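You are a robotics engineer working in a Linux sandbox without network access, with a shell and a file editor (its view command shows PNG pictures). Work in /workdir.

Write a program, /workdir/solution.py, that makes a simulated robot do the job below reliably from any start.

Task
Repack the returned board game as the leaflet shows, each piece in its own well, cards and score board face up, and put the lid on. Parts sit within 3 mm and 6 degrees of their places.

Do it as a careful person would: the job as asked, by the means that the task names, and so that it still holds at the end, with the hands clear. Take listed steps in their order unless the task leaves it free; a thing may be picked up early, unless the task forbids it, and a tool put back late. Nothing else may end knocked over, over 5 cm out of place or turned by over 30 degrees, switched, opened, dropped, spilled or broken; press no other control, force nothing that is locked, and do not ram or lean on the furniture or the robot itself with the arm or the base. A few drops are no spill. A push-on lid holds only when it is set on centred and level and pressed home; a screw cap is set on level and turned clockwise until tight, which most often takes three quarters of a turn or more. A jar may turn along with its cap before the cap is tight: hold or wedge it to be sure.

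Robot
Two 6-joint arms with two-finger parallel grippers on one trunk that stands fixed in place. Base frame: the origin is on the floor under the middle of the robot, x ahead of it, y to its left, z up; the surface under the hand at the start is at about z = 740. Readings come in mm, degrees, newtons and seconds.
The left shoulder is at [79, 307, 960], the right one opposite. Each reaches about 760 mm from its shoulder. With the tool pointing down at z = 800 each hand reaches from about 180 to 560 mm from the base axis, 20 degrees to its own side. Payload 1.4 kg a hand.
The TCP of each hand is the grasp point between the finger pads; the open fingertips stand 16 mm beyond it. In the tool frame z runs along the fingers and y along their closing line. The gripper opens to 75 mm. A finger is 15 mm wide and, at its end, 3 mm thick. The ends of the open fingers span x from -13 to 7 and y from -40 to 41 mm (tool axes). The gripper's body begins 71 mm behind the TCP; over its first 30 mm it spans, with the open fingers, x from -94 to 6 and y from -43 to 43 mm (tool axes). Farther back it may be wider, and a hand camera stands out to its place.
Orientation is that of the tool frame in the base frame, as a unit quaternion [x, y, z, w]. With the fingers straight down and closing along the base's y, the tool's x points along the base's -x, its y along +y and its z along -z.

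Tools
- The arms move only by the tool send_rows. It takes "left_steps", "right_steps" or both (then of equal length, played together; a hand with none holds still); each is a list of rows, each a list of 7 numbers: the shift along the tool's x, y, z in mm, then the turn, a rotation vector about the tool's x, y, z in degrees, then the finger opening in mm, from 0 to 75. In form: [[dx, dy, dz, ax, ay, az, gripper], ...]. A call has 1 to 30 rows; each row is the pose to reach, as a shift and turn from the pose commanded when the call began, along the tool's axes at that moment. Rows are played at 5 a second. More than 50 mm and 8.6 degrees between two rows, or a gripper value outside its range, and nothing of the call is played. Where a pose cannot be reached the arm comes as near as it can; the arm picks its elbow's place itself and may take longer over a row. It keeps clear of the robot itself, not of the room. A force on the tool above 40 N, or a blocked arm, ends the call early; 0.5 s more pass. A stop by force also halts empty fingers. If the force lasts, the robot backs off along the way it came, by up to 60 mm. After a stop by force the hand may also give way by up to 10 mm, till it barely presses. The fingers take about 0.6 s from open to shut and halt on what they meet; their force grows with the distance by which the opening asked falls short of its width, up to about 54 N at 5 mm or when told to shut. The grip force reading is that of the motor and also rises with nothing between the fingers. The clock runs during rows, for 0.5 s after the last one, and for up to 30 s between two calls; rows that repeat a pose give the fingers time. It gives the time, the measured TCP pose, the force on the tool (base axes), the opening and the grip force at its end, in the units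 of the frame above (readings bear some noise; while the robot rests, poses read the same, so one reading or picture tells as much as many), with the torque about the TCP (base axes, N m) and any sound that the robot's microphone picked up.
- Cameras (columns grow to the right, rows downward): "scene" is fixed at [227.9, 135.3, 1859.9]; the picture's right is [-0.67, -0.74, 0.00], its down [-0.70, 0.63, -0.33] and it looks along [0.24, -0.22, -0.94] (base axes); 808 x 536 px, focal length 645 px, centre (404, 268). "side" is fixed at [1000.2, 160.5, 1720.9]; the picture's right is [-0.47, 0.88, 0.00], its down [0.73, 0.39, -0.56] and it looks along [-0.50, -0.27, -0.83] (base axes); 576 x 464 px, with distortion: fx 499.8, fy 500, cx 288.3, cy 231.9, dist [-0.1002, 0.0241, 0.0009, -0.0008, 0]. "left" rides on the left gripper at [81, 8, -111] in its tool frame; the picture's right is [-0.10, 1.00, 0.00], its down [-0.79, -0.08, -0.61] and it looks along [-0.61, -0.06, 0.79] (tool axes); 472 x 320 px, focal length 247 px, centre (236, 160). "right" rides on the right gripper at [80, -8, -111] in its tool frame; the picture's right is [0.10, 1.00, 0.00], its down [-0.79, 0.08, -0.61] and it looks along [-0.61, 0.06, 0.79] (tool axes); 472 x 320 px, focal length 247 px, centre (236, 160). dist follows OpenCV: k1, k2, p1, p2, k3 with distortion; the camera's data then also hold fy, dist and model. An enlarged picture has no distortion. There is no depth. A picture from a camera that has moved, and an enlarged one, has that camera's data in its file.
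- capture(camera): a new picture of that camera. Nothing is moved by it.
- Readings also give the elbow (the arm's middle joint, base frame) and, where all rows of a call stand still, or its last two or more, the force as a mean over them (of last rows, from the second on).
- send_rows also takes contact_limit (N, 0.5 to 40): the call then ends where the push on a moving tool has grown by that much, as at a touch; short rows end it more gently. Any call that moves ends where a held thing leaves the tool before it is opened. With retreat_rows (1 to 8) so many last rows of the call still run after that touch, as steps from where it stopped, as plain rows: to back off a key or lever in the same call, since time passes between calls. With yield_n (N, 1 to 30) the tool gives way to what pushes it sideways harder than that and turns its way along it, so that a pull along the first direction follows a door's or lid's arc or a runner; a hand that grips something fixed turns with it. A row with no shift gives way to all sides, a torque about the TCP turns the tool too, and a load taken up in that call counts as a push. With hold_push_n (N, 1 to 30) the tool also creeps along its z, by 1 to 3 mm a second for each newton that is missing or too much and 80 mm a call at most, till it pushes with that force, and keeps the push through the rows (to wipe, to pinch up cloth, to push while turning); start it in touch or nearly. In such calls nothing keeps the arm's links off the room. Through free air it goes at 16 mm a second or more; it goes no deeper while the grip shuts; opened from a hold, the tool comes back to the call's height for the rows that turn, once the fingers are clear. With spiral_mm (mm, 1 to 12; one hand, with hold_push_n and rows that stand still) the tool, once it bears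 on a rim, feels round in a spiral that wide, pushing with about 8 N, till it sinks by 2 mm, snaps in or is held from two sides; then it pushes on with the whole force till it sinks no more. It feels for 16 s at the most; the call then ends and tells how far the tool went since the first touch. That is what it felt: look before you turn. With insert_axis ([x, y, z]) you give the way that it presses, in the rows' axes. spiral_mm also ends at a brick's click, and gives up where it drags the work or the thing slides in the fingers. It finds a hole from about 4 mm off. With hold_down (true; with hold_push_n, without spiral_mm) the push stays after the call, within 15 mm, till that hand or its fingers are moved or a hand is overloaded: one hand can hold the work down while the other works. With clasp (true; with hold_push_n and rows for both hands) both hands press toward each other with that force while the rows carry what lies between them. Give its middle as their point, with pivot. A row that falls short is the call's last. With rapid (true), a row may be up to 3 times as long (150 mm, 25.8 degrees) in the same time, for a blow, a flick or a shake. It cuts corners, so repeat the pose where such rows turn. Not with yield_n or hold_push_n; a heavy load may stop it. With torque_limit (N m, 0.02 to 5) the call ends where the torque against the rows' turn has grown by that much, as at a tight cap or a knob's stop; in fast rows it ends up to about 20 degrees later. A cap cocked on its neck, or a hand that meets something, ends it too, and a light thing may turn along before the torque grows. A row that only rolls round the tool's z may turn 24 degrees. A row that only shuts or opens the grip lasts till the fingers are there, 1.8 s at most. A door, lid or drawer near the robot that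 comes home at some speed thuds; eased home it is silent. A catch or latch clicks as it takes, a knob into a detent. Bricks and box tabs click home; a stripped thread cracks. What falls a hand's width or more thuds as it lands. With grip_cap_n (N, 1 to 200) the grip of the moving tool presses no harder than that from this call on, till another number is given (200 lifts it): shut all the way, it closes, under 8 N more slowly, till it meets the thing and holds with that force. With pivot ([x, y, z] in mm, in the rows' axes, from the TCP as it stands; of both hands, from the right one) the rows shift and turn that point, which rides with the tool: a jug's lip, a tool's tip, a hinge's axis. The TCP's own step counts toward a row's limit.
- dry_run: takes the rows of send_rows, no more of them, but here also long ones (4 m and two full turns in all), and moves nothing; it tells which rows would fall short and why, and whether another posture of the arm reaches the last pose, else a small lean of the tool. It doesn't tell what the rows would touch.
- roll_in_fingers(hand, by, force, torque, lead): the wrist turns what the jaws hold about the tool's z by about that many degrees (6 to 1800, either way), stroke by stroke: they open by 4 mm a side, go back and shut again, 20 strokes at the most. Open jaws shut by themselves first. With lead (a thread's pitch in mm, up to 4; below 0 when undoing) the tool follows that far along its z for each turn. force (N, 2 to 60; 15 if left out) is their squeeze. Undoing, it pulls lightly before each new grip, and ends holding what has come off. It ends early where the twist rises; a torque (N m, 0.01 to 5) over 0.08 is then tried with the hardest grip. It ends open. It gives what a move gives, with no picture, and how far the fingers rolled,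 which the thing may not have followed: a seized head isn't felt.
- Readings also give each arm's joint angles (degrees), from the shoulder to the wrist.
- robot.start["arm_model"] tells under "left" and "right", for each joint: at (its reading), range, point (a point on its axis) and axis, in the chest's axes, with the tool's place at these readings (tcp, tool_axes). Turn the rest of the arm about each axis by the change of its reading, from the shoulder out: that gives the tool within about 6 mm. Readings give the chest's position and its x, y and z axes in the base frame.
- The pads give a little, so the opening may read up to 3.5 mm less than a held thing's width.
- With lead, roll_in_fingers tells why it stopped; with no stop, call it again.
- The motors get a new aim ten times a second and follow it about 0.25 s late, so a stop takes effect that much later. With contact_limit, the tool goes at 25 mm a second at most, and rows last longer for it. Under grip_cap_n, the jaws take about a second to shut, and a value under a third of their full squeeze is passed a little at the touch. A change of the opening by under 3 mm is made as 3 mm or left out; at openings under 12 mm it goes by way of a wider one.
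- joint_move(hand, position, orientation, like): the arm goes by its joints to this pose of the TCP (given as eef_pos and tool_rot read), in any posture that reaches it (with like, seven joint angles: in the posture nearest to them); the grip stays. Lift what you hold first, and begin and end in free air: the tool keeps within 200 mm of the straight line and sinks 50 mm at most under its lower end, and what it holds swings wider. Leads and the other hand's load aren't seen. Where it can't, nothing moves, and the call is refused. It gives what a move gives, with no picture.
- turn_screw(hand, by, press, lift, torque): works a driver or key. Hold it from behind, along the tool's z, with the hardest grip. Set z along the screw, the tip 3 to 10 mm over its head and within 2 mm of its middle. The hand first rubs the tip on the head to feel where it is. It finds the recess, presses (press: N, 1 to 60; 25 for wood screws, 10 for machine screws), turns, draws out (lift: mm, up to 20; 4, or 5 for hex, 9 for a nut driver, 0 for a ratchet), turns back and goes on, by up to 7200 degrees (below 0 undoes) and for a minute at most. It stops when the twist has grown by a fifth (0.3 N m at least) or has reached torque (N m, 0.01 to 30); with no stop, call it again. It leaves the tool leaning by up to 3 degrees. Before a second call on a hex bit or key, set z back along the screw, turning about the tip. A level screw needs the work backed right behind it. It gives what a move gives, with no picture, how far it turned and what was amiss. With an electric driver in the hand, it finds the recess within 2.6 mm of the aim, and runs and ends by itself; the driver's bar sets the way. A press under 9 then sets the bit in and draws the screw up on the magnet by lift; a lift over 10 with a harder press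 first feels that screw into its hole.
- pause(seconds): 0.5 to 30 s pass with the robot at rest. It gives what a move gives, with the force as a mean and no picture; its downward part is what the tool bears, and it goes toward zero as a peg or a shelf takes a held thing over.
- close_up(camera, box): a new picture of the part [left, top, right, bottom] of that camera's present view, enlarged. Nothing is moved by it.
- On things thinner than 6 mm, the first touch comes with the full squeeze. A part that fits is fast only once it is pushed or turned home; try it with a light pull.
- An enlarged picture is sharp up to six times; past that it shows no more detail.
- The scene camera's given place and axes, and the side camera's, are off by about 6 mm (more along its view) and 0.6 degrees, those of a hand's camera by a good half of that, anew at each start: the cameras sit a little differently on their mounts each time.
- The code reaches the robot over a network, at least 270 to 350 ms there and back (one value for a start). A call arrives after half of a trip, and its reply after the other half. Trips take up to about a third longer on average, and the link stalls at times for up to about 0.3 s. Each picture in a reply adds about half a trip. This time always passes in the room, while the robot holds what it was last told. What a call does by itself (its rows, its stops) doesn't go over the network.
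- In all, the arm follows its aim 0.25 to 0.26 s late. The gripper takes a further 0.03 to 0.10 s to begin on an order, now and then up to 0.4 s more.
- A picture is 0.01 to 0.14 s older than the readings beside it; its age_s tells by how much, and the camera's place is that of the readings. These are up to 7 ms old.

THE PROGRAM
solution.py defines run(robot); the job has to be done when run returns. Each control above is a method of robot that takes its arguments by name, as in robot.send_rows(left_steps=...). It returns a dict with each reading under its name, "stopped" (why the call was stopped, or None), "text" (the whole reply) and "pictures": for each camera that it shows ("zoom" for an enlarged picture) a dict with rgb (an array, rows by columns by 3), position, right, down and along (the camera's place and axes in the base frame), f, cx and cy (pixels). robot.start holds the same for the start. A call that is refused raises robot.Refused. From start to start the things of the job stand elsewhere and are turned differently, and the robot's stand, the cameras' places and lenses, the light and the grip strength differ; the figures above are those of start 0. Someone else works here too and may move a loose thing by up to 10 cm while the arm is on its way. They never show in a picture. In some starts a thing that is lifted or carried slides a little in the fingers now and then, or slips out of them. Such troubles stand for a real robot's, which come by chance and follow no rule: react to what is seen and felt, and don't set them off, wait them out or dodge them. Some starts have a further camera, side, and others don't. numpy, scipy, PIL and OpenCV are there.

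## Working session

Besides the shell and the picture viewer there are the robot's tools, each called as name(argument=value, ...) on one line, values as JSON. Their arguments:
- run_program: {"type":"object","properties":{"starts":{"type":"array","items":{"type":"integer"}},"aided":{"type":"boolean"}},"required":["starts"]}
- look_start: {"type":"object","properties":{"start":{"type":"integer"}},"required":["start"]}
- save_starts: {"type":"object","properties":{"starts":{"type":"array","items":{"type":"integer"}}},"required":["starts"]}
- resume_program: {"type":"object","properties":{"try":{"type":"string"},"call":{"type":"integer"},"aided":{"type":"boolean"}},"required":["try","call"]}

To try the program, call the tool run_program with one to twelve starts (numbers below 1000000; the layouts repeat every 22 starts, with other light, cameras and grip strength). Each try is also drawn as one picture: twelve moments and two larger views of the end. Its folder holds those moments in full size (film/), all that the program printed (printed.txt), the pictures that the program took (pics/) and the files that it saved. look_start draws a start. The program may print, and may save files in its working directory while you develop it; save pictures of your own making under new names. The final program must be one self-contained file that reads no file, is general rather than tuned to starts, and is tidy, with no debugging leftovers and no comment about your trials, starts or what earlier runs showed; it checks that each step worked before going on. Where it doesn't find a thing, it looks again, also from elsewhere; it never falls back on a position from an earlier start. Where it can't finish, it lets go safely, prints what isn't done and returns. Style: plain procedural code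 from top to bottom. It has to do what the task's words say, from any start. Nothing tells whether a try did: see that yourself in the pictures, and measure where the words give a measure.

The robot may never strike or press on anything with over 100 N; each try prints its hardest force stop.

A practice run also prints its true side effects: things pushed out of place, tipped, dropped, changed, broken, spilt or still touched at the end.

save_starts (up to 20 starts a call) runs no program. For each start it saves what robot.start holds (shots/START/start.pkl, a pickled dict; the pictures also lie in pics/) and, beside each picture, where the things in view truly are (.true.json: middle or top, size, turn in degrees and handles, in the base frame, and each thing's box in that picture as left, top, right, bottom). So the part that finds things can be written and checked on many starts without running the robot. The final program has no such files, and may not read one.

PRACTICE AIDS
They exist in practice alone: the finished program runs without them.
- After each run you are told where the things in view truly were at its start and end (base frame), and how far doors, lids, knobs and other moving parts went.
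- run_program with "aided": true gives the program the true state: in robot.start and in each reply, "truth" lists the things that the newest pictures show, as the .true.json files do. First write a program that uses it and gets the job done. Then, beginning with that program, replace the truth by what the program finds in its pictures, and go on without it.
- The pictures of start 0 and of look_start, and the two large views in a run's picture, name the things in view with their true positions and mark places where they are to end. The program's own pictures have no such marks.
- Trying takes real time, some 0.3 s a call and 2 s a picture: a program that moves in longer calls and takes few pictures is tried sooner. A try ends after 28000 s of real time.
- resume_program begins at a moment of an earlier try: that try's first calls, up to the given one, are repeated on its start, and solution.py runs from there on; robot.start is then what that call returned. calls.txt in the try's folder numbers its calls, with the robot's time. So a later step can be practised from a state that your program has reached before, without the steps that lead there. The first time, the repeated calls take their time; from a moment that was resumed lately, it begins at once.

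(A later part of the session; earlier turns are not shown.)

run_program(starts=[165,166,167,168,169,170,171,172,173,174,175,176])

```text
start 165: the program ran to its end; ended at 1105 s after 631 calls; force stops 0; side effects: none; picture: runs/072_start165/film.png
truly, at the start (base frame, mm): blue game box middle [519.0, 119.0, 764.0], turned 2.0 degrees; game pawn middle [366.0, 105.0, 756.0], turned 101.0 degrees; game pawn middle [590.0, 290.0, 756.0], turned -174.0 degrees; game pawn middle [364.0, 143.0, 756.0], turned -118.0 degrees; game pawn middle [507.0, 432.0, 756.0], turned -82.0 degrees; game die middle [524.0, -22.0, 749.0], turned -171.0 degrees; game die middle [464.0, 2.0, 749.0], turned -99.0 degrees; sand timer middle [663.0, 184.0, 775.0], turned 65.0 degrees; token tub middle [390.0, 310.0, 753.0], turned 86.0 degrees; card pack middle [650.0, 384.0, 749.0], turned 179.0 degrees; card pack middle [691.0, 298.0, 749.0], turned 170.0 degrees; score board middle [460.0, -99.0, 746.0], turned -166.0 degrees; picture lid middle [588.0, -320.0, 756.0], turned -93.0 degrees
truly, at the end (base frame, mm): blue game box middle [323.0, 37.0, 764.0], turned -90.0 degrees; game pawn middle [279.0, 92.0, 761.0], turned -40.0 degrees; game pawn middle [279.0, 61.0, 761.0], turned 167.0 degrees; game pawn middle [279.0, 30.0, 761.0], turned 113.0 degrees; game die middle [272.0, -9.0, 762.0], turned -90.0 degrees; game die middle [272.0, -45.0, 762.0], turned -180.0 degrees; sand timer middle [305.0, -25.0, 761.0], turned -1.0 degrees; card pack middle [355.0, 100.0, 763.0], turned 90.0 degrees; card pack middle [354.0, 23.0, 763.0], turned -91.0 degrees; score board middle [353.0, 37.0, 778.0], turned -90.0 degrees; picture lid middle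 [323.0, 37.0, 774.0], turned -90.0 degrees
The game is packed and its lid is on.

start 166: the program ran to its end; ended at 1399 s after 866 calls; force stops 0; side effects: none; picture: runs/072_start166/film.png
truly, at the start (base frame, mm): blue game box middle [384.0, -11.0, 764.0], turned 166.0 degrees; game pawn middle [658.0, 312.0, 756.0], turned -109.0 degrees; game pawn middle [647.0, 402.0, 756.0], turned 10.0 degrees; game pawn middle [334.0, 135.0, 756.0], turned -88.0 degrees; game pawn middle [682.0, 173.0, 756.0], turned -10.0 degrees; game die middle [594.0, -136.0, 749.0], turned -51.0 degrees; game die middle [643.0, -12.0, 749.0], turned 161.0 degrees; sand timer middle [458.0, 416.0, 775.0], turned 70.0 degrees; token tub middle [486.0, 240.0, 753.0], turned 27.0 degrees; card pack middle [568.0, 125.0, 749.0], turned 174.0 degrees; card pack middle [456.0, 333.0, 749.0], turned 114.0 degrees; score board middle [408.0, -259.0, 746.0], turned -114.0 degrees; picture lid middle [586.0, -282.0, 756.0], turned 87.0 degrees
truly, at the end (base frame, mm): blue game box middle [318.0, -43.0, 764.0], turned 91.0 degrees; game pawn middle [363.0, -127.0, 761.0], turned 164.0 degrees; game pawn middle [362.0, -97.0, 761.0], turned -153.0 degrees; game pawn middle [360.0, -65.0, 761.0], turned -28.0 degrees; game pawn middle [361.0, -35.0, 761.0], turned -99.0 degrees; game die middle [365.0, 40.0, 762.0], turned -88.0 degrees; game die middle [367.0, 4.0, 762.0], turned -178.0 degrees; sand timer middle [334.0, 19.0, 761.0], turned -178.0 degrees; token tub middle [285.0, 36.0, 759.0], turned 43.0 degrees; card pack middle [287.0, -107.0, 763.0], turned 91.0 degrees; card pack middle [286.0, -29.0, 763.0], turned 91.0 degrees; score board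 middle [285.0, -44.0, 778.0], turned 91.0 degrees; picture lid middle [318.0, -43.0, 774.0], turned 91.0 degrees
Trouble: the red pawn does not go into its well.
Trouble: the blue pawn does not go into its well.
The game is packed and its lid is on.

start 167: the program ran to its end; ended at 1132 s after 712 calls; force stops 0; side effects: none; picture: runs/072_start167/film.png
truly, at the start (base frame, mm): blue game box middle [462.0, -28.0, 764.0], turned 171.0 degrees; game pawn middle [633.0, 382.0, 756.0], turned -45.0 degrees; game pawn middle [542.0, 225.0, 756.0], turned -154.0 degrees; game pawn middle [425.0, 259.0, 756.0], turned -142.0 degrees; game pawn middle [406.0, 158.0, 756.0], turned 103.0 degrees; game die middle [640.0, -109.0, 749.0], turned -4.0 degrees; game die middle [682.0, -56.0, 749.0], turned 174.0 degrees; sand timer middle [361.0, 328.0, 775.0], turned -15.0 degrees; token tub middle [773.0, 262.0, 753.0], turned -39.0 degrees; card pack middle [273.0, 272.0, 749.0], turned 94.0 degrees; card pack middle [502.0, 112.0, 749.0], turned -9.0 degrees; score board middle [349.0, -288.0, 746.0], turned -64.0 degrees; picture lid middle [587.0, -359.0, 756.0], turned -83.0 degrees
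truly, at the end (base frame, mm): blue game box middle [316.0, 10.0, 764.0], turned -92.0 degrees; game pawn middle [275.0, 97.0, 761.0], turned -47.0 degrees; game pawn middle [274.0, 66.0, 761.0], turned 41.0 degrees; game pawn middle [273.0, 35.0, 761.0], turned 143.0 degrees; game pawn middle [272.0, 4.0, 761.0], turned 26.0 degrees; game die middle [265.0, -34.0, 762.0], turned 88.0 degrees; game die middle [262.0, -70.0, 762.0], turned 178.0 degrees; sand timer middle [296.0, -51.0, 761.0], turned 178.0 degrees; token tub middle [346.0, -69.0, 759.0], turned 34.0 degrees; card pack middle [349.0, 73.0, 763.0], turned 88.0 degrees; card pack middle [347.0, -5.0, 763.0], turned -92.0 degrees; score board middle [347.0, 9.0, 778.0], turned -92.0 degrees; picture lid middle [316.0, 9.0, 774.0], turned -92.0 degrees
Trouble: the tub is not where it was.
Trouble: the tub is not where it was.
Trouble: the tub is not where it was.
Trouble: the yellow pawn has not settled in its well.
The game is packed and its lid is on.

start 168: the program ran to its end; ended at 1267 s after 733 calls; force stops 0; side effects: none; picture: runs/072_start168/film.png
truly, at the start (base frame, mm): blue game box middle [589.0, 152.0, 764.0], turned 100.0 degrees; game pawn middle [673.0, 381.0, 756.0], turned -62.0 degrees; game pawn middle [456.0, 195.0, 756.0], turned 31.0 degrees; game pawn middle [373.0, 148.0, 756.0], turned -9.0 degrees; game pawn middle [582.0, 348.0, 756.0], turned -162.0 degrees; game die middle [446.0, 537.0, 749.0], turned 12.0 degrees; game die middle [398.0, 268.0, 749.0], turned -174.0 degrees; sand timer middle [483.0, 359.0, 775.0], turned -108.0 degrees; token tub middle [464.0, 412.0, 753.0], turned 169.0 degrees; card pack middle [404.0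, 79.0, 749.0], turned -110.0 degrees; card pack middle [297.0, 512.0, 749.0], turned 40.0 degrees; score board middle [290.0, -63.0, 746.0], turned -75.0 degrees; picture lid middle [562.0, -167.0, 756.0], turned -83.0 degrees
truly, at the end (base frame, mm): blue game box middle [314.0, 2.0, 764.0], turned -91.0 degrees; game pawn middle [273.0, 89.0, 761.0], turned 103.0 degrees; game pawn middle [410.0, 238.0, 748.0], turned -87.0 degrees; game pawn middle [404.0, -203.0, 756.0], turned -9.0 degrees; game pawn middle [582.0, 348.0, 756.0], turned -162.0 degrees; game die middle [263.0, -79.0, 762.0], turned -90.0 degrees; game die middle [264.0, -43.0, 762.0], turned 90.0 degrees; sand timer middle [296.0, -60.0, 761.0], turned -2.0 degrees; token tub middle [344.0, -75.0, 759.0], turned -11.0 degrees; card pack middle [348.0, 66.0, 763.0], turned -91.0 degrees; card pack middle [347.0, -13.0, 763.0], turned -91.0 degrees; score board middle [365.0, -400.0, 746.0], turned 60.0 degrees; picture lid middle [562.0, -167.0, 756.0], turned -83.0 degrees
Trouble: a move ended early: stopped in row 7 (left hand): the held thing left the tool; the commanded pose is now the measured one.
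Not done: red pawn, blue pawn, yellow pawn, score board, lid.

start 169: the program ran to its end; ended at 1028 s after 628 calls; force stops 0; side effects: none; picture: runs/072_start169/film.png
truly, at the start (base frame, mm): blue game box middle [426.0, 55.0, 764.0], turned 19.0 degrees; game pawn middle [627.0, 378.0, 756.0], turned -77.0 degrees; game pawn middle [688.0, 9.0, 756.0], turned 32.0 degrees; game pawn middle [550.0, 433.0, 756.0], turned -61.0 degrees; game pawn middle [533.0, 495.0, 756.0], turned -56.0 degrees; game die middle [420.0, 500.0, 749.0], turned 168.0 degrees; game die middle [494.0, 234.0, 749.0], turned 2.0 degrees; sand timer middle [577.0, 326.0, 775.0], turned -13.0 degrees; token tub middle [372.0, 233.0, 753.0], turned -123.0 degrees; card pack middle [569.0, 212.0, 749.0], turned -85.0 degrees; card pack middle [489.0, 363.0, 749.0], turned 55.0 degrees; score board middle [436.0, -229.0, 746.0], turned -95.0 degrees; picture lid middle [600.0, -311.0, 756.0], turned 91.0 degrees
truly, at the end (base frame, mm): blue game box middle [316.0, -5.0, 764.0], turned 90.0 degrees; game pawn middle [358.0, -90.0, 761.0], turned -91.0 degrees; game pawn middle [358.0, -58.0, 761.0], turned -73.0 degrees; game pawn middle [358.0, -27.0, 761.0], turned -45.0 degrees; game pawn middle [358.0, 4.0, 761.0], turned 81.0 degrees; game die middle [365.0, 78.0, 762.0], turned 0.0 degrees; sand timer middle [332.0, 57.0, 761.0], turned 0.0 degrees; token tub middle [284.0, 74.0, 759.0], turned 64.0 degrees; card pack middle [283.0, -68.0, 763.0], turned -90.0 degrees; card pack middle [283.0, 10.0, 763.0], turned -90.0 degrees; score board middle [283.0, -6.0, 778.0], turned 90.0 degrees; picture lid middle [316.0, -5.0, 774.0], turned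 90.0 degrees
Trouble: the box is not where it was.
The game is packed and its lid is on.

start 170: the program ran to its end; ended at 1166 s after 703 calls; force stops 0; side effects: none; picture: runs/072_start170/film.png
truly, at the start (base frame, mm): blue game box middle [450.0, -35.0, 764.0], turned -144.0 degrees; game pawn middle [664.0, 83.0, 756.0], turned 70.0 degrees; game pawn middle [414.0, -206.0, 756.0], turned 125.0 degrees; game pawn middle [262.0, 66.0, 756.0], turned -75.0 degrees; game pawn middle [483.0, 129.0, 756.0], turned -15.0 degrees; game die middle [641.0, -65.0, 749.0], turned 82.0 degrees; game die middle [753.0, 172.0, 749.0], turned 48.0 degrees; sand timer middle [640.0, 377.0, 775.0], turned -120.0 degrees; token tub middle [411.0, 186.0, 753.0], turned -132.0 degrees; card pack middle [477.0, 349.0, 749.0], turned 139.0 degrees; card pack middle [572.0, 203.0, 749.0], turned -31.0 degrees; score board middle [430.0, -398.0, 746.0], turned 92.0 degrees; picture lid middle [576.0, -357.0, 756.0], turned -102.0 degrees
truly, at the end (base frame, mm): blue game box middle [313.0, -1.0, 764.0], turned -91.0 degrees; game pawn middle [272.0, 86.0, 761.0], turned 144.0 degrees; game pawn middle [272.0, 55.0, 761.0], turned -163.0 degrees; game pawn middle [269.0, 24.0, 761.0], turned -120.0 degrees; game pawn middle [269.0, -7.0, 761.0], turned -151.0 degrees; game die middle [261.0, -46.0, 762.0], turned 89.0 degrees; game die middle [260.0, -81.0, 762.0], turned 88.0 degrees; sand timer middle [293.0, -62.0, 761.0], turned -1.0 degrees; token tub middle [343.0, -80.0, 759.0], turned -134.0 degrees; card pack middle [345.0, 63.0, 763.0], turned 89.0 degrees; card pack middle [344.0, -15.0, 763.0], turned -91.0 degrees; score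 board middle [343.0, 0.0, 778.0], turned -91.0 degrees; picture lid middle [314.0, -1.0, 774.0], turned -91.0 degrees
The game is packed and its lid is on.

start 171: the program ran to its end; ended at 1359 s after 831 calls; force stops 0; side effects: none; picture: runs/072_start171/film.png
truly, at the start (base frame, mm): blue game box middle [367.0, -106.0, 764.0], turned -176.0 degrees; game pawn middle [371.0, 91.0, 756.0], turned 12.0 degrees; game pawn middle [485.0, 182.0, 756.0], turned -90.0 degrees; game pawn middle [510.0, 400.0, 756.0], turned 33.0 degrees; game pawn middle [688.0, 314.0, 756.0], turned 107.0 degrees; game die middle [581.0, 435.0, 749.0], turned -102.0 degrees; game die middle [417.0, 312.0, 749.0], turned 108.0 degrees; sand timer middle [347.0, 47.0, 775.0], turned 155.0 degrees; token tub middle [547.0, 64.0, 753.0], turned -79.0 degrees; card pack middle [629.0, -71.0, 749.0], turned 77.0 degrees; card pack middle [639.0, 141.0, 749.0], turned 46.0 degrees; score board middle [607.0, -209.0, 746.0], turned -17.0 degrees; picture lid middle [589.0, -393.0, 756.0], turned -165.0 degrees
truly, at the end (base frame, mm): blue game box middle [307.0, -81.0, 764.0], turned -91.0 degrees; game pawn middle [266.0, 5.0, 761.0], turned -47.0 degrees; game pawn middle [264.0, -26.0, 761.0], turned -179.0 degrees; game pawn middle [264.0, -57.0, 761.0], turned -131.0 degrees; game pawn middle [264.0, -88.0, 761.0], turned 45.0 degrees; game die middle [256.0, -162.0, 762.0], turned 179.0 degrees; game die middle [256.0, -126.0, 762.0], turned 89.0 degrees; sand timer middle [288.0, -143.0, 761.0], turned -1.0 degrees; token tub middle [337.0, -158.0, 759.0], turned -124.0 degrees; card pack middle [340.0, -18.0, 763.0], turned -90.0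 degrees; card pack middle [338.0, -96.0, 763.0], turned 89.0 degrees; score board middle [337.0, -83.0, 778.0], turned -91.0 degrees; picture lid middle [308.0, -81.0, 774.0], turned -91.0 degrees
Trouble: the box is not where it was.
The game is packed and its lid is on.

start 172: the program ran to its end; ended at 1114 s after 655 calls; force stops 0; side effects: none; picture: runs/072_start172/film.png
truly, at the start (base frame, mm): blue game box middle [413.0, -59.0, 764.0], turned 11.0 degrees; game pawn middle [515.0, 105.0, 756.0], turned 36.0 degrees; game pawn middle [640.0, 43.0, 756.0], turned -170.0 degrees; game pawn middle [314.0, 286.0, 756.0], turned 8.0 degrees; game pawn middle [532.0, 294.0, 756.0], turned 124.0 degrees; game die middle [387.0, 75.0, 749.0], turned 54.0 degrees; game die middle [575.0, 146.0, 749.0], turned 41.0 degrees; sand timer middle [479.0, 172.0, 775.0], turned -115.0 degrees; token tub middle [491.0, 373.0, 753.0], turned -122.0 degrees; card pack middle [389.0, 200.0, 749.0], turned -171.0 degrees; card pack middle [653.0, 286.0, 749.0], turned 153.0 degrees; score board middle [363.0, -389.0, 746.0], turned 156.0 degrees; picture lid middle [572.0, -299.0, 756.0], turned -86.0 degrees
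truly, at the end (base frame, mm): blue game box middle [318.0, -91.0, 764.0], turned -90.0 degrees; game pawn middle [276.0, -6.0, 761.0], turned -84.0 degrees; game pawn middle [274.0, -36.0, 761.0], turned 129.0 degrees; game pawn middle [275.0, -68.0, 761.0], turned -109.0 degrees; game pawn middle [275.0, -99.0, 761.0], turned -10.0 degrees; game die middle [268.0, -136.0, 762.0], turned -91.0 degrees; game die middle [267.0, -172.0, 762.0], turned -2.0 degrees; sand timer middle [300.0, -153.0, 761.0], turned -1.0 degrees; token tub middle [348.0, -170.0, 759.0], turned -31.0 degrees; card pack middle [350.0, -27.0, 763.0], turned 90.0 degrees; card pack middle [349.0, -105.0, 763.0], turned 90.0 degrees; score board middle [348.0, -91.0, 778.0], turned -90.0 degrees; picture lid middle [318.0, -92.0, 774.0], turned -90.0 degrees
Trouble: the blue pawn is not where it was.
The game is packed and its lid is on.

start 173: the program ran to its end; ended at 1172 s after 668 calls; force stops 0; side effects: none; picture: runs/072_start173/film.png
truly, at the start (base frame, mm): blue game box middle [339.0, -118.0, 764.0], turned -173.0 degrees; game pawn middle [448.0, 172.0, 756.0], turned -150.0 degrees; game pawn middle [597.0, 327.0, 756.0], turned -147.0 degrees; game pawn middle [444.0, 124.0, 756.0], turned 117.0 degrees; game pawn middle [396.0, 225.0, 756.0], turned 13.0 degrees; game die middle [548.0, 208.0, 749.0], turned 66.0 degrees; game die middle [376.0, 41.0, 749.0], turned 79.0 degrees; sand timer middle [533.0, 57.0, 775.0], turned 150.0 degrees; token tub middle [510.0, -24.0, 753.0], turned -28.0 degrees; card pack middle [607.0, 10.0, 749.0], turned 171.0 degrees; card pack middle [599.0, -144.0, 749.0], turned -172.0 degrees; score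 board middle [519.0, -262.0, 746.0], turned -171.0 degrees; picture lid middle [652.0, -454.0, 756.0], turned -85.0 degrees
truly, at the end (base frame, mm): blue game box middle [324.0, -4.0, 764.0], turned -88.0 degrees; game pawn middle [278.0, 81.0, 761.0], turned 77.0 degrees; game pawn middle [280.0, 50.0, 761.0], turned 95.0 degrees; game pawn middle [279.0, 19.0, 761.0], turned 45.0 degrees; game pawn middle [280.0, -12.0, 761.0], turned -31.0 degrees; game die middle [275.0, -87.0, 762.0], turned -178.0 degrees; game die middle [275.0, -51.0, 762.0], turned 1.0 degrees; sand timer middle [307.0, -65.0, 761.0], turned -178.0 degrees; token tub middle [357.0, -80.0, 759.0], turned 153.0 degrees; card pack middle [353.0, 61.0, 763.0], turned 92.0 degrees; card pack middle [356.0, -16.0, 763.0], turned -89.0 degrees; score board middle [356.0, -2.0, 778.0], turned -89.0 degrees; picture lid middle [325.0, -4.0, 774.0], turned -88.0 degrees
Trouble: the timer is not where it was.
Trouble: the timer is not where it was.
The game is packed and its lid is on.

start 174: the program ran to its end; ended at 1156 s after 700 calls; force stops 0; side effects: none; picture: runs/072_start174/film.png
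truly, at the start (base frame, mm): blue game box middle [497.0, -126.0, 764.0], turned -97.0 degrees; game pawn middle [543.0, 265.0, 756.0], turned 65.0 degrees; game pawn middle [359.0, -109.0, 756.0], turned -5.0 degrees; game pawn middle [550.0, 44.0, 756.0], turned -62.0 degrees; game pawn middle [664.0, -131.0, 756.0], turned -86.0 degrees; game die middle [432.0, 60.0, 749.0], turned -1.0 degrees; game die middle [362.0, -2.0, 749.0], turned -43.0 degrees; sand timer middle [581.0, 162.0, 775.0], turned 119.0 degrees; token tub middle [672.0, -77.0, 753.0], turned 64.0 degrees; card pack middle [482.0, 131.0, 749.0], turned 116.0 degrees; card pack middle [476.0, 330.0, 749.0], turned -108.0 degrees; score board middle [347.0, -256.0, 746.0], turned 80.0 degrees; picture lid middle [606.0, -475.0, 756.0], turned -90.0 degrees
truly, at the end (base frame, mm): blue game box middle [313.0, -6.0, 764.0], turned -89.0 degrees; game pawn middle [269.0, 78.0, 761.0], turned -114.0 degrees; game pawn middle [268.0, 48.0, 761.0], turned 69.0 degrees; game pawn middle [269.0, 17.0, 761.0], turned 102.0 degrees; game pawn middle [269.0, -14.0, 761.0], turned -6.0 degrees; game die middle [264.0, -88.0, 762.0], turned 91.0 degrees; game die middle [264.0, -52.0, 762.0], turned 0.0 degrees; sand timer middle [296.0, -68.0, 761.0], turned 1.0 degrees; token tub middle [346.0, -83.0, 759.0], turned 153.0 degrees; card pack middle [343.0, 59.0, 763.0], turned 91.0 degrees; card pack middle [345.0, -20.0, 763.0], turned 91.0 degrees; score board middle [344.0, -6.0, 778.0], turned -89.0 degrees; picture lid middle [314.0, -6.0, 774.0], turned -89.0 degrees
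Trouble: the tub is not where it was.
The game is packed and its lid is on.

start 175: the program ran to its end; ended at 1177 s after 700 calls; force stops 0; side effects: none; picture: runs/072_start175/film.png
truly, at the start (base frame, mm): blue game box middle [612.0, -71.0, 764.0], turned 108.0 degrees; game pawn middle [563.0, 271.0, 756.0], turned -51.0 degrees; game pawn middle [342.0, 261.0, 756.0], turned -71.0 degrees; game pawn middle [571.0, 193.0, 756.0], turned -146.0 degrees; game pawn middle [428.0, -125.0, 756.0], turned -142.0 degrees; game die middle [523.0, 240.0, 749.0], turned -137.0 degrees; game die middle [422.0, 60.0, 749.0], turned 156.0 degrees; sand timer middle [631.0, 289.0, 775.0], turned -141.0 degrees; token tub middle [514.0, 333.0, 753.0], turned -103.0 degrees; card pack middle [713.0, 303.0, 749.0], turned 139.0 degrees; card pack middle [543.0, 432.0, 749.0], turned 86.0 degrees; score board middle [309.0, -149.0, 746.0], turned 77.0 degrees; picture lid middle [572.0, -397.0, 756.0], turned -85.0 degrees
truly, at the end (base frame, mm): blue game box middle [321.0, -2.0, 764.0], turned -90.0 degrees; game pawn middle [277.0, 83.0, 761.0], turned 126.0 degrees; game pawn middle [277.0, 53.0, 761.0], turned -116.0 degrees; game pawn middle [277.0, 22.0, 761.0], turned -101.0 degrees; game pawn middle [277.0, -10.0, 761.0], turned 171.0 degrees; game die middle [270.0, -84.0, 762.0], turned -90.0 degrees; game die middle [270.0, -47.0, 762.0], turned -180.0 degrees; sand timer middle [303.0, -63.0, 761.0], turned -180.0 degrees; token tub middle [352.0, -79.0, 759.0], turned 139.0 degrees; card pack middle [352.0, 62.0, 763.0], turned 90.0 degrees; card pack middle [352.0, -16.0, 763.0], turned 90.0 degrees; score board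 middle [352.0, -1.0, 778.0], turned -89.0 degrees; picture lid middle [322.0, -2.0, 774.0], turned -90.0 degrees
Trouble: a move ended early: stopped in row 5 (left hand): the held thing left the tool; the commanded pose is now the measured one.
The game is packed and its lid is on.

start 176: the program ran to its end; ended at 1255 s after 744 calls; force stops 0; side effects: none; picture: runs/072_start176/film.png
truly, at the start (base frame, mm): blue game box middle [520.0, -90.0, 764.0], turned -90.0 degrees; game pawn middle [540.0, 180.0, 756.0], turned 149.0 degrees; game pawn middle [454.0, 135.0, 756.0], turned -132.0 degrees; game pawn middle [630.0, 105.0, 756.0], turned -15.0 degrees; game pawn middle [590.0, 267.0, 756.0], turned -69.0 degrees; game die middle [345.0, -62.0, 749.0], turned 5.0 degrees; game die middle [477.0, -233.0, 749.0], turned -30.0 degrees; sand timer middle [536.0, 254.0, 775.0], turned -60.0 degrees; token tub middle [538.0, 127.0, 753.0], turned 75.0 degrees; card pack middle [653.0, -49.0, 749.0], turned 141.0 degrees; card pack middle [455.0, 295.0, 749.0], turned 108.0 degrees; score board middle [288.0, -284.0, 746.0], turned -58.0 degrees; picture lid middle [549.0, -427.0, 756.0], turned 106.0 degrees
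truly, at the end (base frame, mm): blue game box middle [317.0, -3.0, 764.0], turned 92.0 degrees; game pawn middle [361.0, -87.0, 761.0], turned 165.0 degrees; game pawn middle [360.0, -55.0, 761.0], turned 123.0 degrees; game pawn middle [359.0, -24.0, 761.0], turned -117.0 degrees; game pawn middle [359.0, 7.0, 761.0], turned -22.0 degrees; game die middle [363.0, 80.0, 762.0], turned 2.0 degrees; game die middle [366.0, 45.0, 762.0], turned -88.0 degrees; token tub middle [281.0, 74.0, 759.0], turned -105.0 degrees; card pack middle [285.0, -67.0, 763.0], turned 91.0 degrees; score board middle [284.0, -3.0, 778.0], turned 92.0 degrees; picture lid middle [318.0, -3.0, 774.0], turned 92.0 degrees
Trouble: the timer has not settled in its well.
The game is packed and its lid is on.
```

```bash
cd /workdir; f=runs/072_start168/log.txt; n=$(grep -n TROUBLE $f | head -1 | cut -d: -f1); sed -n "$((n-14)),\$p" $f | grep -v "(array\|== state\|left off\|right off" | grep "TROUBLE\|PACK\|STAGE\|DRAG\|NEAR\|SEAT\|search\|SLID\|width" | cut -c1-170; sed -n "$n,\$p" $f | grep "pawn (array" | head -4; cat src/p7_plan.py | sed -n 1,66p
```

```text
STAGE red pawn 1.3 left [290. 240. 756.] t=162/152
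  width 12.7 14
TROUBLE a move ended early: stopped in row 7 (left hand): the held thing left the tool; the commanded pose is now the measured one t=193/164
search scene red pawn [244.  242.  747.6] -> red pawn [('red pawn', [0.7, 0.89])]
STAGE blue pawn 1.2 right [ 410. -200.  756.] t=204/188
  width 12.8 14
STAGE score board 0.9 right [ 370. -400.  746.] t=251/222
  width 49.5 50
DRAG box left 44 [589.03 152.45] [344.17  18.67] -111 [ 2.59 74.   47.66] 180 15.0 t=302/265
DRAGGED True [344.4   18.88] -111 t=353/291
DRAG box left 50 [344.4   18.88] [310.   0.] -90 [109. -35.  48.] 90 0.0 t=353/296
DRAGGED True [313.69   1.57] -91 t=388/313
PACK orange card pack 0.0 left 0.0 t=388/313
  width 44.3 45
SLID [-0.07 -0.01  4.81  0.35 -2.34 -0.05] t=413/329
SEAT orange card pack True 0.99 [-0.21  0.82  0.1 ]  t=444/350
PACK purple card pack 0.0 left 0.0 t=444/351
  width 44.4 45
SEAT purple card pack True 0.99 [0.83 0.66 0.37]  t=487/375
PACK tub 2.6 left 20.0 t=487/376
  width 34.4 36
SEAT tub True 0.96 [ 0.42 -0.11  0.31]  t=539/408
PACK timer inf None None t=539/408
STAGE timer 1.6 left [410. 400. 751.] t=539/413
  width 20.7 21
PACK timer 0.3 left 10.0 t=587/438
  width 20.8 21
SEAT timer True 0.93 [ 1.82 -0.52  0.35]  t=628/463
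PACK first die 0.2 left 10.0 t=628/464
  width 17.3 18
SLID? lost
SEAT first die True 0.99 [0.2  0.86 0.05]  t=685/499
PACK second die 0.6 left 10.0 t=685/499
  width 17.3 18
SEAT second die True 0.98 [-0.19  0.58  0.06]  t=728/526
PACK green pawn inf None None t=728/526
STAGE green pawn 1.8 left [410. 400. 756.] t=728/527
  width 12.7 14
PACK green pawn 0.2 left 10.0 t=769/547
  width 12.5 14
SEAT green pawn True 0.96 [ 0.1   0.48 -0.05]  t=815/573
PACK red pawn inf None None t=815/573
STAGE red pawn 12.8 left [410.  240.  747.6] t=815/574
  width 16.9 18
PACK red pawn inf None None t=850/591
STAGE red pawn 12.2 left [410.  240.  747.6] t=850/592
  width 12.7 14
PACK red pawn inf None None t=890/612
STAGE red pawn 12.0 left [410.  240.  747.6] t=890/613
  width 12.7 14
PACK red pawn inf None None t=920/631
STAGE red pawn 12.0 left [410.  240.  747.6] t=920/632
  width 12.7 14
PACK red pawn inf None None t=950/649
STAGE red pawn 12.0 left [410.  240.  747.6] t=950/649
  width 12.7 14
PACK red pawn inf None None t=981/666
STAGE red pawn 12.0 left [410.  240.  747.6] t=981/667
  width 12.7 14
PACK red pawn inf None None t=1011/683
STAGE red pawn 12.0 left [410.  240.  747.6] t=1011/683
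  width 12.7 14
PACK red pawn inf None None t=1041/698
STAGE red pawn 12.0 left [410.  240.  747.6] t=1041/699
  width 12.7 14
PACK red pawn inf None None t=1070/714
STAGE red pawn 12.0 left [410.  240.  747.6] t=1070/714
  width 12.7 14
PACK red pawn inf None None t=1100/731
STAGE red pawn 12.0 left [410.  240.  747.6] t=1100/732
  width 12.7 14
PACK red pawn inf None None t=1131/748
STAGE red pawn 12.0 left [410.  240.  747.6] t=1131/748
  width 12.7 14
PACK red pawn inf None None t=1163/765
STAGE red pawn 12.0 left [410.  240.  747.6] t=1163/765
  width 12.7 14
PACK red pawn inf None None t=1194/781
STAGE red pawn 12.0 left [410.  240.  747.6] t=1194/781
  width 12.7 14
PACK red pawn inf None None t=1225/796
STAGE red pawn 12.0 left [410.  240.  747.6] t=1225/797
  width 12.5 14
SLID [  1.4   -0.52  -1.25 -12.35  -0.13  -2.1 ] t=1242/808
    green pawn (array([672.04, 379.1 , 756.  ]), np.float64(0.0), np.float64(1.0)) 
    red pawn (array([242.19, 241.95, 747.61]), np.float64(178.5), np.float64(-0.1)) 
    blue pawn (array([371.76, 144.97, 756.01]), np.float64(-0.0), np.float64(1.0)) 
    yellow pawn (array([580.69, 345.37, 756.  ]), np.float64(-0.0), np.float64(1.0)) 


# ---------------------------------------------------------------- planning grips

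REACH_IN = np.array([0.0, 12, 30, 52, 75])
OPEN_TO_GRIP, OPEN_TO_RELEASE = 14.0, 6.0
SPOTS = np.array([(x, y) for x in range(250, 540, 40) for y in range(-400, 401, 40)], float)
# By how many degrees a piece may lean when it is let go on the mat.
LEANS, LEANS_AT_NEED = (0, -8, 8, -15, 15), (0, -8, 8, -15, 15, -25, 25, -40, 40)


def approach(tools, distances, upright=False):
    """For each tool pose, poses on the way to it: from straight above, or else half along the fingers."""
    back = np.array([0, 0, 1.0]) - (0 if upright else 1) * tools[..., :3, 2]
    ways = np.repeat(tools[..., None, :, :], len(distances), -3)
    ways[..., :3, 3] += (back / norm(back, axis=-1, keepdims=True))[..., None, :] * np.array(distances)[:, None]
    return ways


def best_way(w, hand, ways, opening, limits, extra=0.0, slack=0.0):
    """The least cost among ways of the tool, and that way's index.

    Each limit gives solids, the least gap that the hand must keep from them, and a gap that is ample.
    A plan that is under way is given some mm of slack.
    """
    costs = strain(w, hand, ways, slack).max(1) + 2 * (1 + ways[:, 0, 2, 2]) + extra
    balls, best = hand_points(min(opening, 75)), (np.inf, 0)
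    for k in np.argsort(costs):
        cost = costs[k]
        for solids, least, ample in limits:
            if cost < best[0]:
                gap = clearance(ways[k], balls, solids).min()
                cost += 2 * ramp(gap, ample, least) ** 2 if gap > least - slack else np.inf
        best = min(best, (cost, k))
    return best


def box_limits(w, box, but):
    """The limits for a hand that reaches into the box: the insert, the walls, and the pieces in their wells."""
    packed = [(box @ piece.seat, piece.size / 2) for piece in w.pieces if piece.packed and piece is not but]
    middle, half = w.box.solids[0]
    return [([(box @ shift(*middle), half)] + packed, 0.5, 1),
            ([(box @ shift(*middle), half) for middle, half in box_walls(12)], 1, 5)]


def opening_for(w, pose, grip):
    return min(grip[1] + (OPEN_TO_RELEASE + 1 if is_in_box(w, pose) else OPEN_TO_GRIP), 75)


def way_to_thing(w, hand, thing, pose, grip, like=None, slack=0.0):
    """The cost of a grip on a thing at rest at a pose, and the best way round to take it."""
    poses = pose @ thing.turns
    tools = poses @ grip[0]
    limits = [([TABLE_SOLID, (pose, thing.size / 2 - 1)], 1, 1.1), (obstacles(w, [thing])[1:], 3, 18)]
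    extra = 0 if like is None else np.nan_to_num(norm(true_joints(w, hand, tools) - like, axis=1))
    if is_in_box(w, pose):
        limits = [limits[0], (limits[1][0], 1, 1.1), *box_limits(w, pose_of(w, w.box), thing)]
    else:
        # The camera should not have to look through the box.
        shell = raised(pose_of(w, w.box), BOX_TOP / 2), w.box.size / 2 + 5
        extra = extra + 5 * blocked((tools @ w.value[hand])[:, :3, 3], pose[:3, 3], [shell])
    slack = max(slack, min(thing.failures / 2, SLACK - 0.5))
    cost, k = best_way(w, hand, approach(tools, REACH_IN), opening_for(w, pose, grip), limits, extra, slack)
    return cost, poses[k]
```

```bash
cd /workdir && for s in 167 173; do echo == $s; grep -n -B5 "TROUBLE" runs/072_start$s/log.txt | grep -v "(array" | cut -c1-130; done; echo == 166;  grep -n "look \|TROUBLE\|PACK.*pawn\|SLID" runs/072_start166/log.txt | grep -A75 "PACK red pawn" | head -60 | cut -c1-110
```

```text
== 167
139-  play left t=246 err [2.23 0.42 4.86] F [-15.5, 0.1, 4.0] 
140-  fit 79 left tub f988 n150 share 0.54 step [0.6  1.44 0.69] [ 0.01 -0.08  0.08] chi 0.9 REJECT
141-  fit 80 left tub f988 n150 share 0.54 step [0.78 1.39 0.66] [ 0.01 -0.06  0.02] chi 0.5 REJECT
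142-  again tub [0.72, 0.33] [0.55, 0.53, 0.55]
143-  fit 81 left tub f988 n150 share 0.55 step [0.76 1.4  0.66] [ 0.01 -0.05  0.02] chi 0.5 REJECT
144:TROUBLE the tub is not where it was t=246/160
--
168-  play left t=268 err [-0.2  -1.07  4.38] F [-15.1, 0.0, 3.2] 
169-  fit 84 left tub f1007 n150 share 0.53 step [ 0.32 -2.25  0.68] [-0.02 -0.11 -0.13] chi 1.5 REJECT
170-  fit 85 left tub f1007 n150 share 0.52 step [ 0.57 -2.33  0.65] [ 0.01 -0.1  -0.02] chi 0.7 REJECT
171-  again tub [0.7, 0.0] [0.52, 0.52]
172-  fit 86 left tub f1007 n150 share 0.52 step [ 0.56 -2.32  0.65] [ 0.02 -0.1  -0.02] chi 0.7 REJECT
173:TROUBLE the tub is not where it was t=268/170
--
213-  touch 9.6730592898856 7.317068995831505 [-1.2  1.3  5.5]
214-  fit 96 left tub f599 n161 share 0.44 step [0.8  1.94 1.34] [ 0.13 -0.28  0.09] chi 2.2 REJECT
215-  fit 97 left tub f599 n161 share 0.45 step [0.82 2.   1.32] [ 0.19 -0.32  0.04] chi 2.2 REJECT
216-  again tub [0.65, 0.33] [0.45, 0.45, 0.45]
217-  fit 98 left tub f599 n161 share 0.45 step [0.81 1.98 1.3 ] [ 0.26 -0.32  0.04] chi 2.2 REJECT
218:TROUBLE the tub is not where it was t=328/212
--
556-  fit 283 left box f314 n276 share 0.00 step [-0.98  0.71 -0.3 ] [ 0.42 -0.05 -0.96] chi 5.1 REJECT
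557-  fit 284 left box f314 n287 share 0.68 step [-0.99  1.56 -0.25] [-0.   -0.14 -1.5 ] chi 1.3 
558-  fit 285 left box f928 n76 share 0.64 step [0.05 0.9  0.42] [-0.07 -0.2   0.  ] chi 2.9 
559-  fit 286 left yellow pawn f928 n62 share 0.89 step [ 0.29  4.1  -0.86] [-0.07 -0.48  0.07] chi 3.4 
560-SEAT yellow pawn False 0.89 [-4.11  0.13 -0.82]  t=904/583
561:TROUBLE the yellow pawn has not settled in its well t=904/583
== 173
204-== state 222
205-PACK timer inf None None t=402/247
206-STAGE timer 2.1 right [ 410. -400.  751.] t=402/260
207-  again timer [0.47, 0.5] [0.36, 0.1, 0.53]
208-  fit 115 right timer f462 n99 share 0.53 step [-0.51 -0.06 -1.93] [-0.1   0.16 -0.02] chi 1.7 REJECT
209:TROUBLE the timer is not where it was t=414/266
--
232-== state 249
233-PACK timer 4.6 right 20.0 t=466/300
234-STAGE timer 1.9 right [ 410. -400.  751.] t=466/303
235-  again timer [0.02, 0.0] [0.0]
236-  fit 116 right timer f533 n189 share 0.00 step [0. 0. 0.] [-0. -0.  0.] chi 0.0 REJECT
237:TROUBLE the timer is not where it was t=483/310
== 166
335:PACK red pawn inf None None t=611/368
352:PACK red pawn 0.4 left 0.0 t=647/387
369:  look [-0.37  0.3   0.38] [-2.15 -0.12  3.91] [ 5.1 -8.4 -1.2]
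372:  look [-0.19  0.27  0.35] [-2.18 -0.25  4.17] [ 0.5 -0.1 -1.8]
375:  look [-0.26  0.3   0.35] [-2.3  -0.46  4.49] [-0.3 -0.1 -1.7]
378:  look [0.37 1.3  0.28] [-3.06 -1.29  0.95] [ 2.1 -5.5 10.2]
381:  look [0.38 0.72 0.01] [-3.72 -1.8   5.87] [ 0.1 -1.2 -0.9]
384:  look [0.15 0.55 0.  ] [-2.3  -0.95  3.25] [ 4.9 -7.7 -0.7]
387:  look [ 0.11  0.53 -0.02] [-2.29 -0.94  3.38] [ 4.9 -7.3 -1.5]
390:  look [ 0.4   1.04 -0.25] [-3.04 -1.2   1.19] [ 1.7 -4.1  9.5]
393:  look [ 0.47  1.05 -0.46] [-2.39 -1.    2.89] [ 5.2 -9.5 -2.4]
396:  look [ 0.39  1.13 -0.57] [-2.12 -1.63  3.02] [ 4.7 -8.6 -2.9]
399:  look [ 0.41  1.16 -0.57] [-2.04 -1.7   3.22] [ 3.9 -6.8 -1.5]
402:  look [ 1.1   1.56 -0.62] [-2.31 -2.15  1.38] [ 1.9 -4.8  9.7]
405:  look [ 0.96  1.36 -0.36] [-1.89 -1.12  3.61] [ 4.2 -6.8 -3.1]
408:  look [ 0.87  1.34 -0.55] [-2.47  0.65  3.84] [ 4.3 -9.2 -1.9]
411:  look [ 0.86  1.27 -0.86] [-1.59  0.26  2.95] [ 4.8 -9.  -0.9]
414:  look [ 1.29  1.37 -0.86] [-2.82 -0.6   1.53] [-0.9  1.5  8.2]
417:  look [ 1.14  1.45 -1.18] [-1.81 -0.29  2.79] [ 4.3 -8.3 -2.5]
420:  look [ 1.27  1.41 -1.44] [-2.51 -1.04  4.87] [ 4.1 -6.4 -0.3]
423:  look [ 1.36  1.4  -1.44] [-2.72 -1.26  5.12] [ 4.1 -5.3  0.1]
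426:  look [ 1.78  1.4  -1.42] [-2.86 -1.43  1.55] [-1.3  1.7  9.2]
429:  look [ 1.66  1.53 -1.86] [-2.45 -1.79  2.75] [ 5.2 -8.1 -2.9]
432:  look [ 1.83  1.29 -1.86] [-2.72 -3.6   3.95] [-0.4  0.4 -2.2]
435:  look [ 1.85  1.58 -1.84] [-2.46 -3.53  6.45] [ 2.8 -4.3 -0.6]
438:  look [ 1.95  0.66 -0.05] [-3.49 -3.67  1.65] [-6.   6.  10.1]
441:  look [2.35 1.22 0.26] [-1.62  0.38  2.79] [ 5.  -7.6 -2.2]
444:  look [2.7  1.31 0.09] [-3.4   1.29  4.89] [ 0.7 -0.9  0.7]
447:  look [0.46 1.62 0.15] [-2.09  1.31  3.27] [-5.   8.  -0.2]
450:  look [0.76 1.57 0.07] [-3.12  1.43  1.83] [-2.1  3.8  9.7]
451:TROUBLE the red pawn does not go into its well t=781/483
472:PACK red pawn 0.3 left 0.0 t=809/500
489:  look [0.17 0.28 0.07] [-2.86 -0.81  3.47] [-6.3  7.6  0.2]
492:  look [-0.03  0.23 -0.04] [-1.85 -0.37  2.6 ] [ 0.2 -0.6 -1. ]
495:  look [-0.1   0.2  -0.05] [-1.62 -0.34  2.59] [ 3.4 -7.4 -0.5]
498:  look [ 0.3   0.17 -0.06] [-1.07 -0.36 -3.55] [-3.8  7.3  1.4]
504:PACK blue pawn 0.2 left 10.0 t=859/534
521:  look [0.83 0.17 0.48] [-1.84 -0.46  3.04] [-2.9  3.   0.9]
524:  look [0.75 0.14 0.38] [-1.71 -0.68  3.53] [ 0.7 -0.5 -0.9]
527:  look [0.62 0.02 0.37] [-1.65 -0.8   3.77] [ 0.3 -1.  -1.5]
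530:  look [ 0.99 -0.21  0.36] [-1.96 -1.2   1.41] [-2.6  4.1  8.7]
533:  look [ 0.84 -0.45  0.29] [-1.72 -1.25  3.21] [ 6.2 -7.  -2. ]
536:  look [ 0.76 -0.59  0.3 ] [-1.69 -1.28  3.44] [ 2.8 -2.7 -1.9]
539:  look [ 0.75 -0.59  0.26] [-1.91 -1.22  3.72] [ 0.9 -0.4 -1. ]
542:  look [ 1.26 -1.07  0.26] [-2.12 -1.24  1.81] [ 2.4 -2.5 10.6]
545:  look [ 1.14 -1.2  -0.1 ] [-1.82 -1.29  2.14] [ 4.  -6.  -2.6]
548:  look [ 1.34 -1.34 -0.34] [-0.21 -2.17  2.83] [ 6.2 -8.2 -2.4]
551:  look [ 1.38 -1.38 -0.23] [-0.14 -2.13  3.05] [-0.3  0.3 -1.6]
554:  look [ 2.33 -1.2   0.08] [-1.22 -2.59  1.88] [ 3.  -2.3 11.4]
557:  look [ 2.27 -1.24  0.25] [-2.77 -1.09  2.35] [ 1.4 -1.6 -0.3]
560:  look [ 2.1  -1.4   0.18] [-3.32 -0.72  4.05] [-5.3  7.8 -0.4]
563:  look [ 2.   -1.44  0.16] [-2.64 -0.33  3.6 ] [ 3.  -2.7 -0.5]
566:  look [ 2.31 -1.81  0.19] [-2.89 -0.68  2.  ] [ 2.2 -3.3 11.8]
569:  look [ 1.51 -0.19  0.26] [-1.94 -0.76  2.43] [-5.3  8.5  0.5]
572:  look [ 1.33 -0.3   0.21] [-1.74 -0.65  2.44] [-0.6  0.4 -1.7]
575:  look [ 1.37 -0.32  0.15] [-1.9  -0.76  2.67] [ 1.9 -3.5 -2.7]
578:  look [ 1.61 -1.22  0.1 ] [-2.41 -1.48  1.92] [ 3.6 -3.1 12.3]
581:  look [ 1.54 -1.61 -0.28] [-1.08 -1.7   3.37] [-4.6  6.2 -0.6]
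584:  look [ 1.43 -1.4  -0.65] [ 0.23 -1.94  1.7 ] [ 5.2 -7.3 -1.1]
587:  look [ 1.53 -1.65 -0.64] [-1.04 -2.83  4.1 ] [-1.5  0.9  1.3]
```

```bash
cd /workdir && cat dev/st.py; grep -n "== state" runs/072_start168/log.txt | tail -8; sed -n 1,135p src/p5_motion.py
```

```text
import sys,pickle,glob; sys.path[:0]=['/workdir','/workdir/dev']
import solution as S; from solution import *
S._D.save=False
def state(run,n):
    r,_,s=run.partition('_'); d=glob.glob('/workdir/runs/%03d_start%s'%(int(r),s or '*'))[0]
    w=new_world(Record(start=pickle.load(open(d+'/state/start.pkl','rb')))); S._D.resume=(d,n); dbg_load(w); return w
def piece(w,name): return [t for t in w.things if t.name.startswith(name)][0]
517:== state 565
534:== state 585
551:== state 605
568:== state 625
585:== state 645
602:== state 667
619:== state 688
636:== state 708
# ---------------------------------------------------------------- keeping clear

TABLE_SOLID = (shift(500, 0, TABLE - 100), np.array([2000.0, 2000, 100]))


def obstacles(w, but=()):
    things = [thing for thing in w.things if not thing.holder and not any(thing is other for other in but)]
    return [TABLE_SOLID] + solids_of(w, things) + ([w.leaflet] if w.leaflet else [])


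def gaps(points, solid):
    """How far points lie outside a solid; below 0 inside it."""
    pose, half = solid
    beyond = np.abs((points - pose[:3, 3]) @ pose[:3, :3]) - half
    return norm(np.maximum(beyond, 0), axis=-1) + np.minimum(beyond.max(-1), 0)


def clearance(poses, balls, solids):
    """For each pose, the least gap between the balls that ride on it and the solids."""
    points = carry(poses, balls[:, :3])
    middle = points.reshape(-1, 3).mean(0)
    size = norm(points - middle, axis=-1).max() + 100
    least = np.full(points.shape[:-2], 50.0)
    for solid in solids:
        if gaps(middle, solid) < size:
            least = np.minimum(least, (gaps(points, solid) - balls[:, 3]).min(-1))
    return least


def footprint(thing, spacing=8.0):
    """Points round the waist of a thing's bounding block, as balls of no size."""
    half, level = thing.size / 2, 10.0 if thing.name == "box" else 0.0
    xs, ys, zs = (np.linspace(-h, h, int(2 * h / spacing) + 2) for h in half)
    if thing.size[2] > thing.size[0]:
        return np.array([(x, y, z, 0) for x in xs[[0, -1]] for y in ys[[0, -1]] for z in zs])
    return np.array([(x, y, level, 0) for x in xs for y in ys if x in xs[[0, -1]] or y in ys[[0, -1]]])


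def held_by(w, hand):
    return next((piece for piece in w.pieces if piece.holder == hand), None)


def carried_balls(w, hand):
    """The hand and what it holds."""
    balls, piece = hand_points(w.arms[hand].width), held_by(w, hand)
    if piece:
        corners = np.vstack([footprint(piece, 20)[:, :3], block(*piece.size)])
        balls = np.vstack([balls, np.c_[carry(w.value[piece.name], corners), np.zeros(len(corners))]])
    return balls


# ---------------------------------------------------------------- moving

SLACK = 2.5
FRICTION = np.array([0.08, 0.36, 0.2, 0.42, 0.45, 0.45]) * DEG
DROOP = np.array([0, -0.05, -0.06, 0.03, 0, 0]) * DEG


def true_joints(w, hand, tool):
    return joints_for(hand, shift(*shoulder(hand)) @ inv(w.value[hand + " base"]) @ tool)


def strain(w, hand, tools, slack=0.0):
    """How awkward tool poses are for the arm: 0 if easy, inf if out of its reach."""
    joints = true_joints(w, hand, tools) - w.value[hand + " offset"]
    margin = np.nan_to_num(np.minimum(joints - JOINT_LOW, JOINT_HIGH - joints), nan=-1) / DEG
    room, spare = stand_gap(hand, tools), np.nan_to_num(spare_reach(joints))
    cost = (ramp(margin, EASY_MARGIN, 4) ** 2).sum(-1) + ramp(room, 35, 15) ** 2 + 2 * ramp(spare, 40, 10) ** 2
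    cost += 4 * ramp(spare, 11, 0)
    return np.where((margin.min(-1) > 4 - slack) & (room > 15 - slack) & (spare > 11 - 3.5 * slack), cost, np.inf)


def joints_to_command(w, hand, tool):
    """The joint angles to ask for, so that the tool truly comes to a pose."""
    joints = true_joints(w, hand, tool)
    if not np.isfinite(joints).all():
        raise Trouble("a pose is out of the %s hand's reach" % hand)
    return joints - joint_error(w, hand, joints)


def note_reply(w, reply):
    for hand, arm in w.arms.items():
        joints = joints_for(hand, read_pose(reply, hand))
        note_joints(w, hand, joints if np.isfinite(joints).all() else arm.joints)
        arm.width = reply[hand + "_gripper_width"]
        arm.force = np.array(reply[hand + "_wrist_force"])  #DBG


def row_for(arm, pose):
    return (as_step(inv(arm.command) @ pose) / spread(1, 1)).tolist() + [arm.opening]


def play(w, paths, **options):
    """Leads one hand, or both together, through lists of joint angles."""
    if not all(((JOINT_LOW < path) & (path < JOINT_HIGH)).all() for path in map(np.array, paths.values())):
        raise Trouble("a way leads out of reach")
    for first in range(0, len(next(iter(paths.values()))), 30):
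        ways = {hand: [tool_at(hand, joints) for joints in path[first:first + 30]] for hand, path in paths.items()}
        rows = {hand + "_steps": [row_for(w.arms[hand], pose) for pose in way] for hand, way in ways.items()}
        try:
            reply = w.robot.send_rows(**rows, **options)
        except w.robot.Refused as refusal:
            raise Trouble("a move was refused: %s" % refusal)
        note_reply(w, reply)
        reason = reply["stopped"] or next((key for key in reply if "out of reach" in key), None)
        # A call that ends early leaves both hands commanded to where they are.
        for hand in HANDS if reason else ways:
            w.arms[hand].command, w.arms[hand].parked = read_pose(reply, hand) if reason else ways[hand][-1], False
        dbg_play(w, paths, reply)  #DBG
        if reason:
            raise Trouble("a move ended early: %s" % reason)


def commanded_joints(w, hand):
    joints = joints_for(hand, w.arms[hand].command)
    return joints if np.isfinite(joints).all() else w.arms[hand].joints


def joint_way(hand, start, end, back=0.0):
    """Joint angles from start to end that ease in and out, with the shoulder drawn back on the way."""
    bow = np.array([0, -back, 0, 0, 0, 0])
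    count = 1
    while True:
        share = np.linspace(0, 1, count + 1)[:, None]
        share = 0.5 * share + 0.25 * (1 - np.cos(np.pi * share))
        way = start + (end - start) * share + bow * np.sin(np.pi * share)
        poses = np.array([tool_at(hand, joints) for joints in way])
        steps = np.array([as_step(step) for step in inv(poses[:-1]) @ poses[1:]])
        excess = max(norm(steps[:, :3], axis=1).max() / 45, norm(steps[:, 3:], axis=1).max() / (8.2 * DEG))
        if excess <= 1:
            return list(way[1:]), poses[1:]
        count = max(count + 1, int(count * excess))


def swing(w, hand, joints, hold=2):
```

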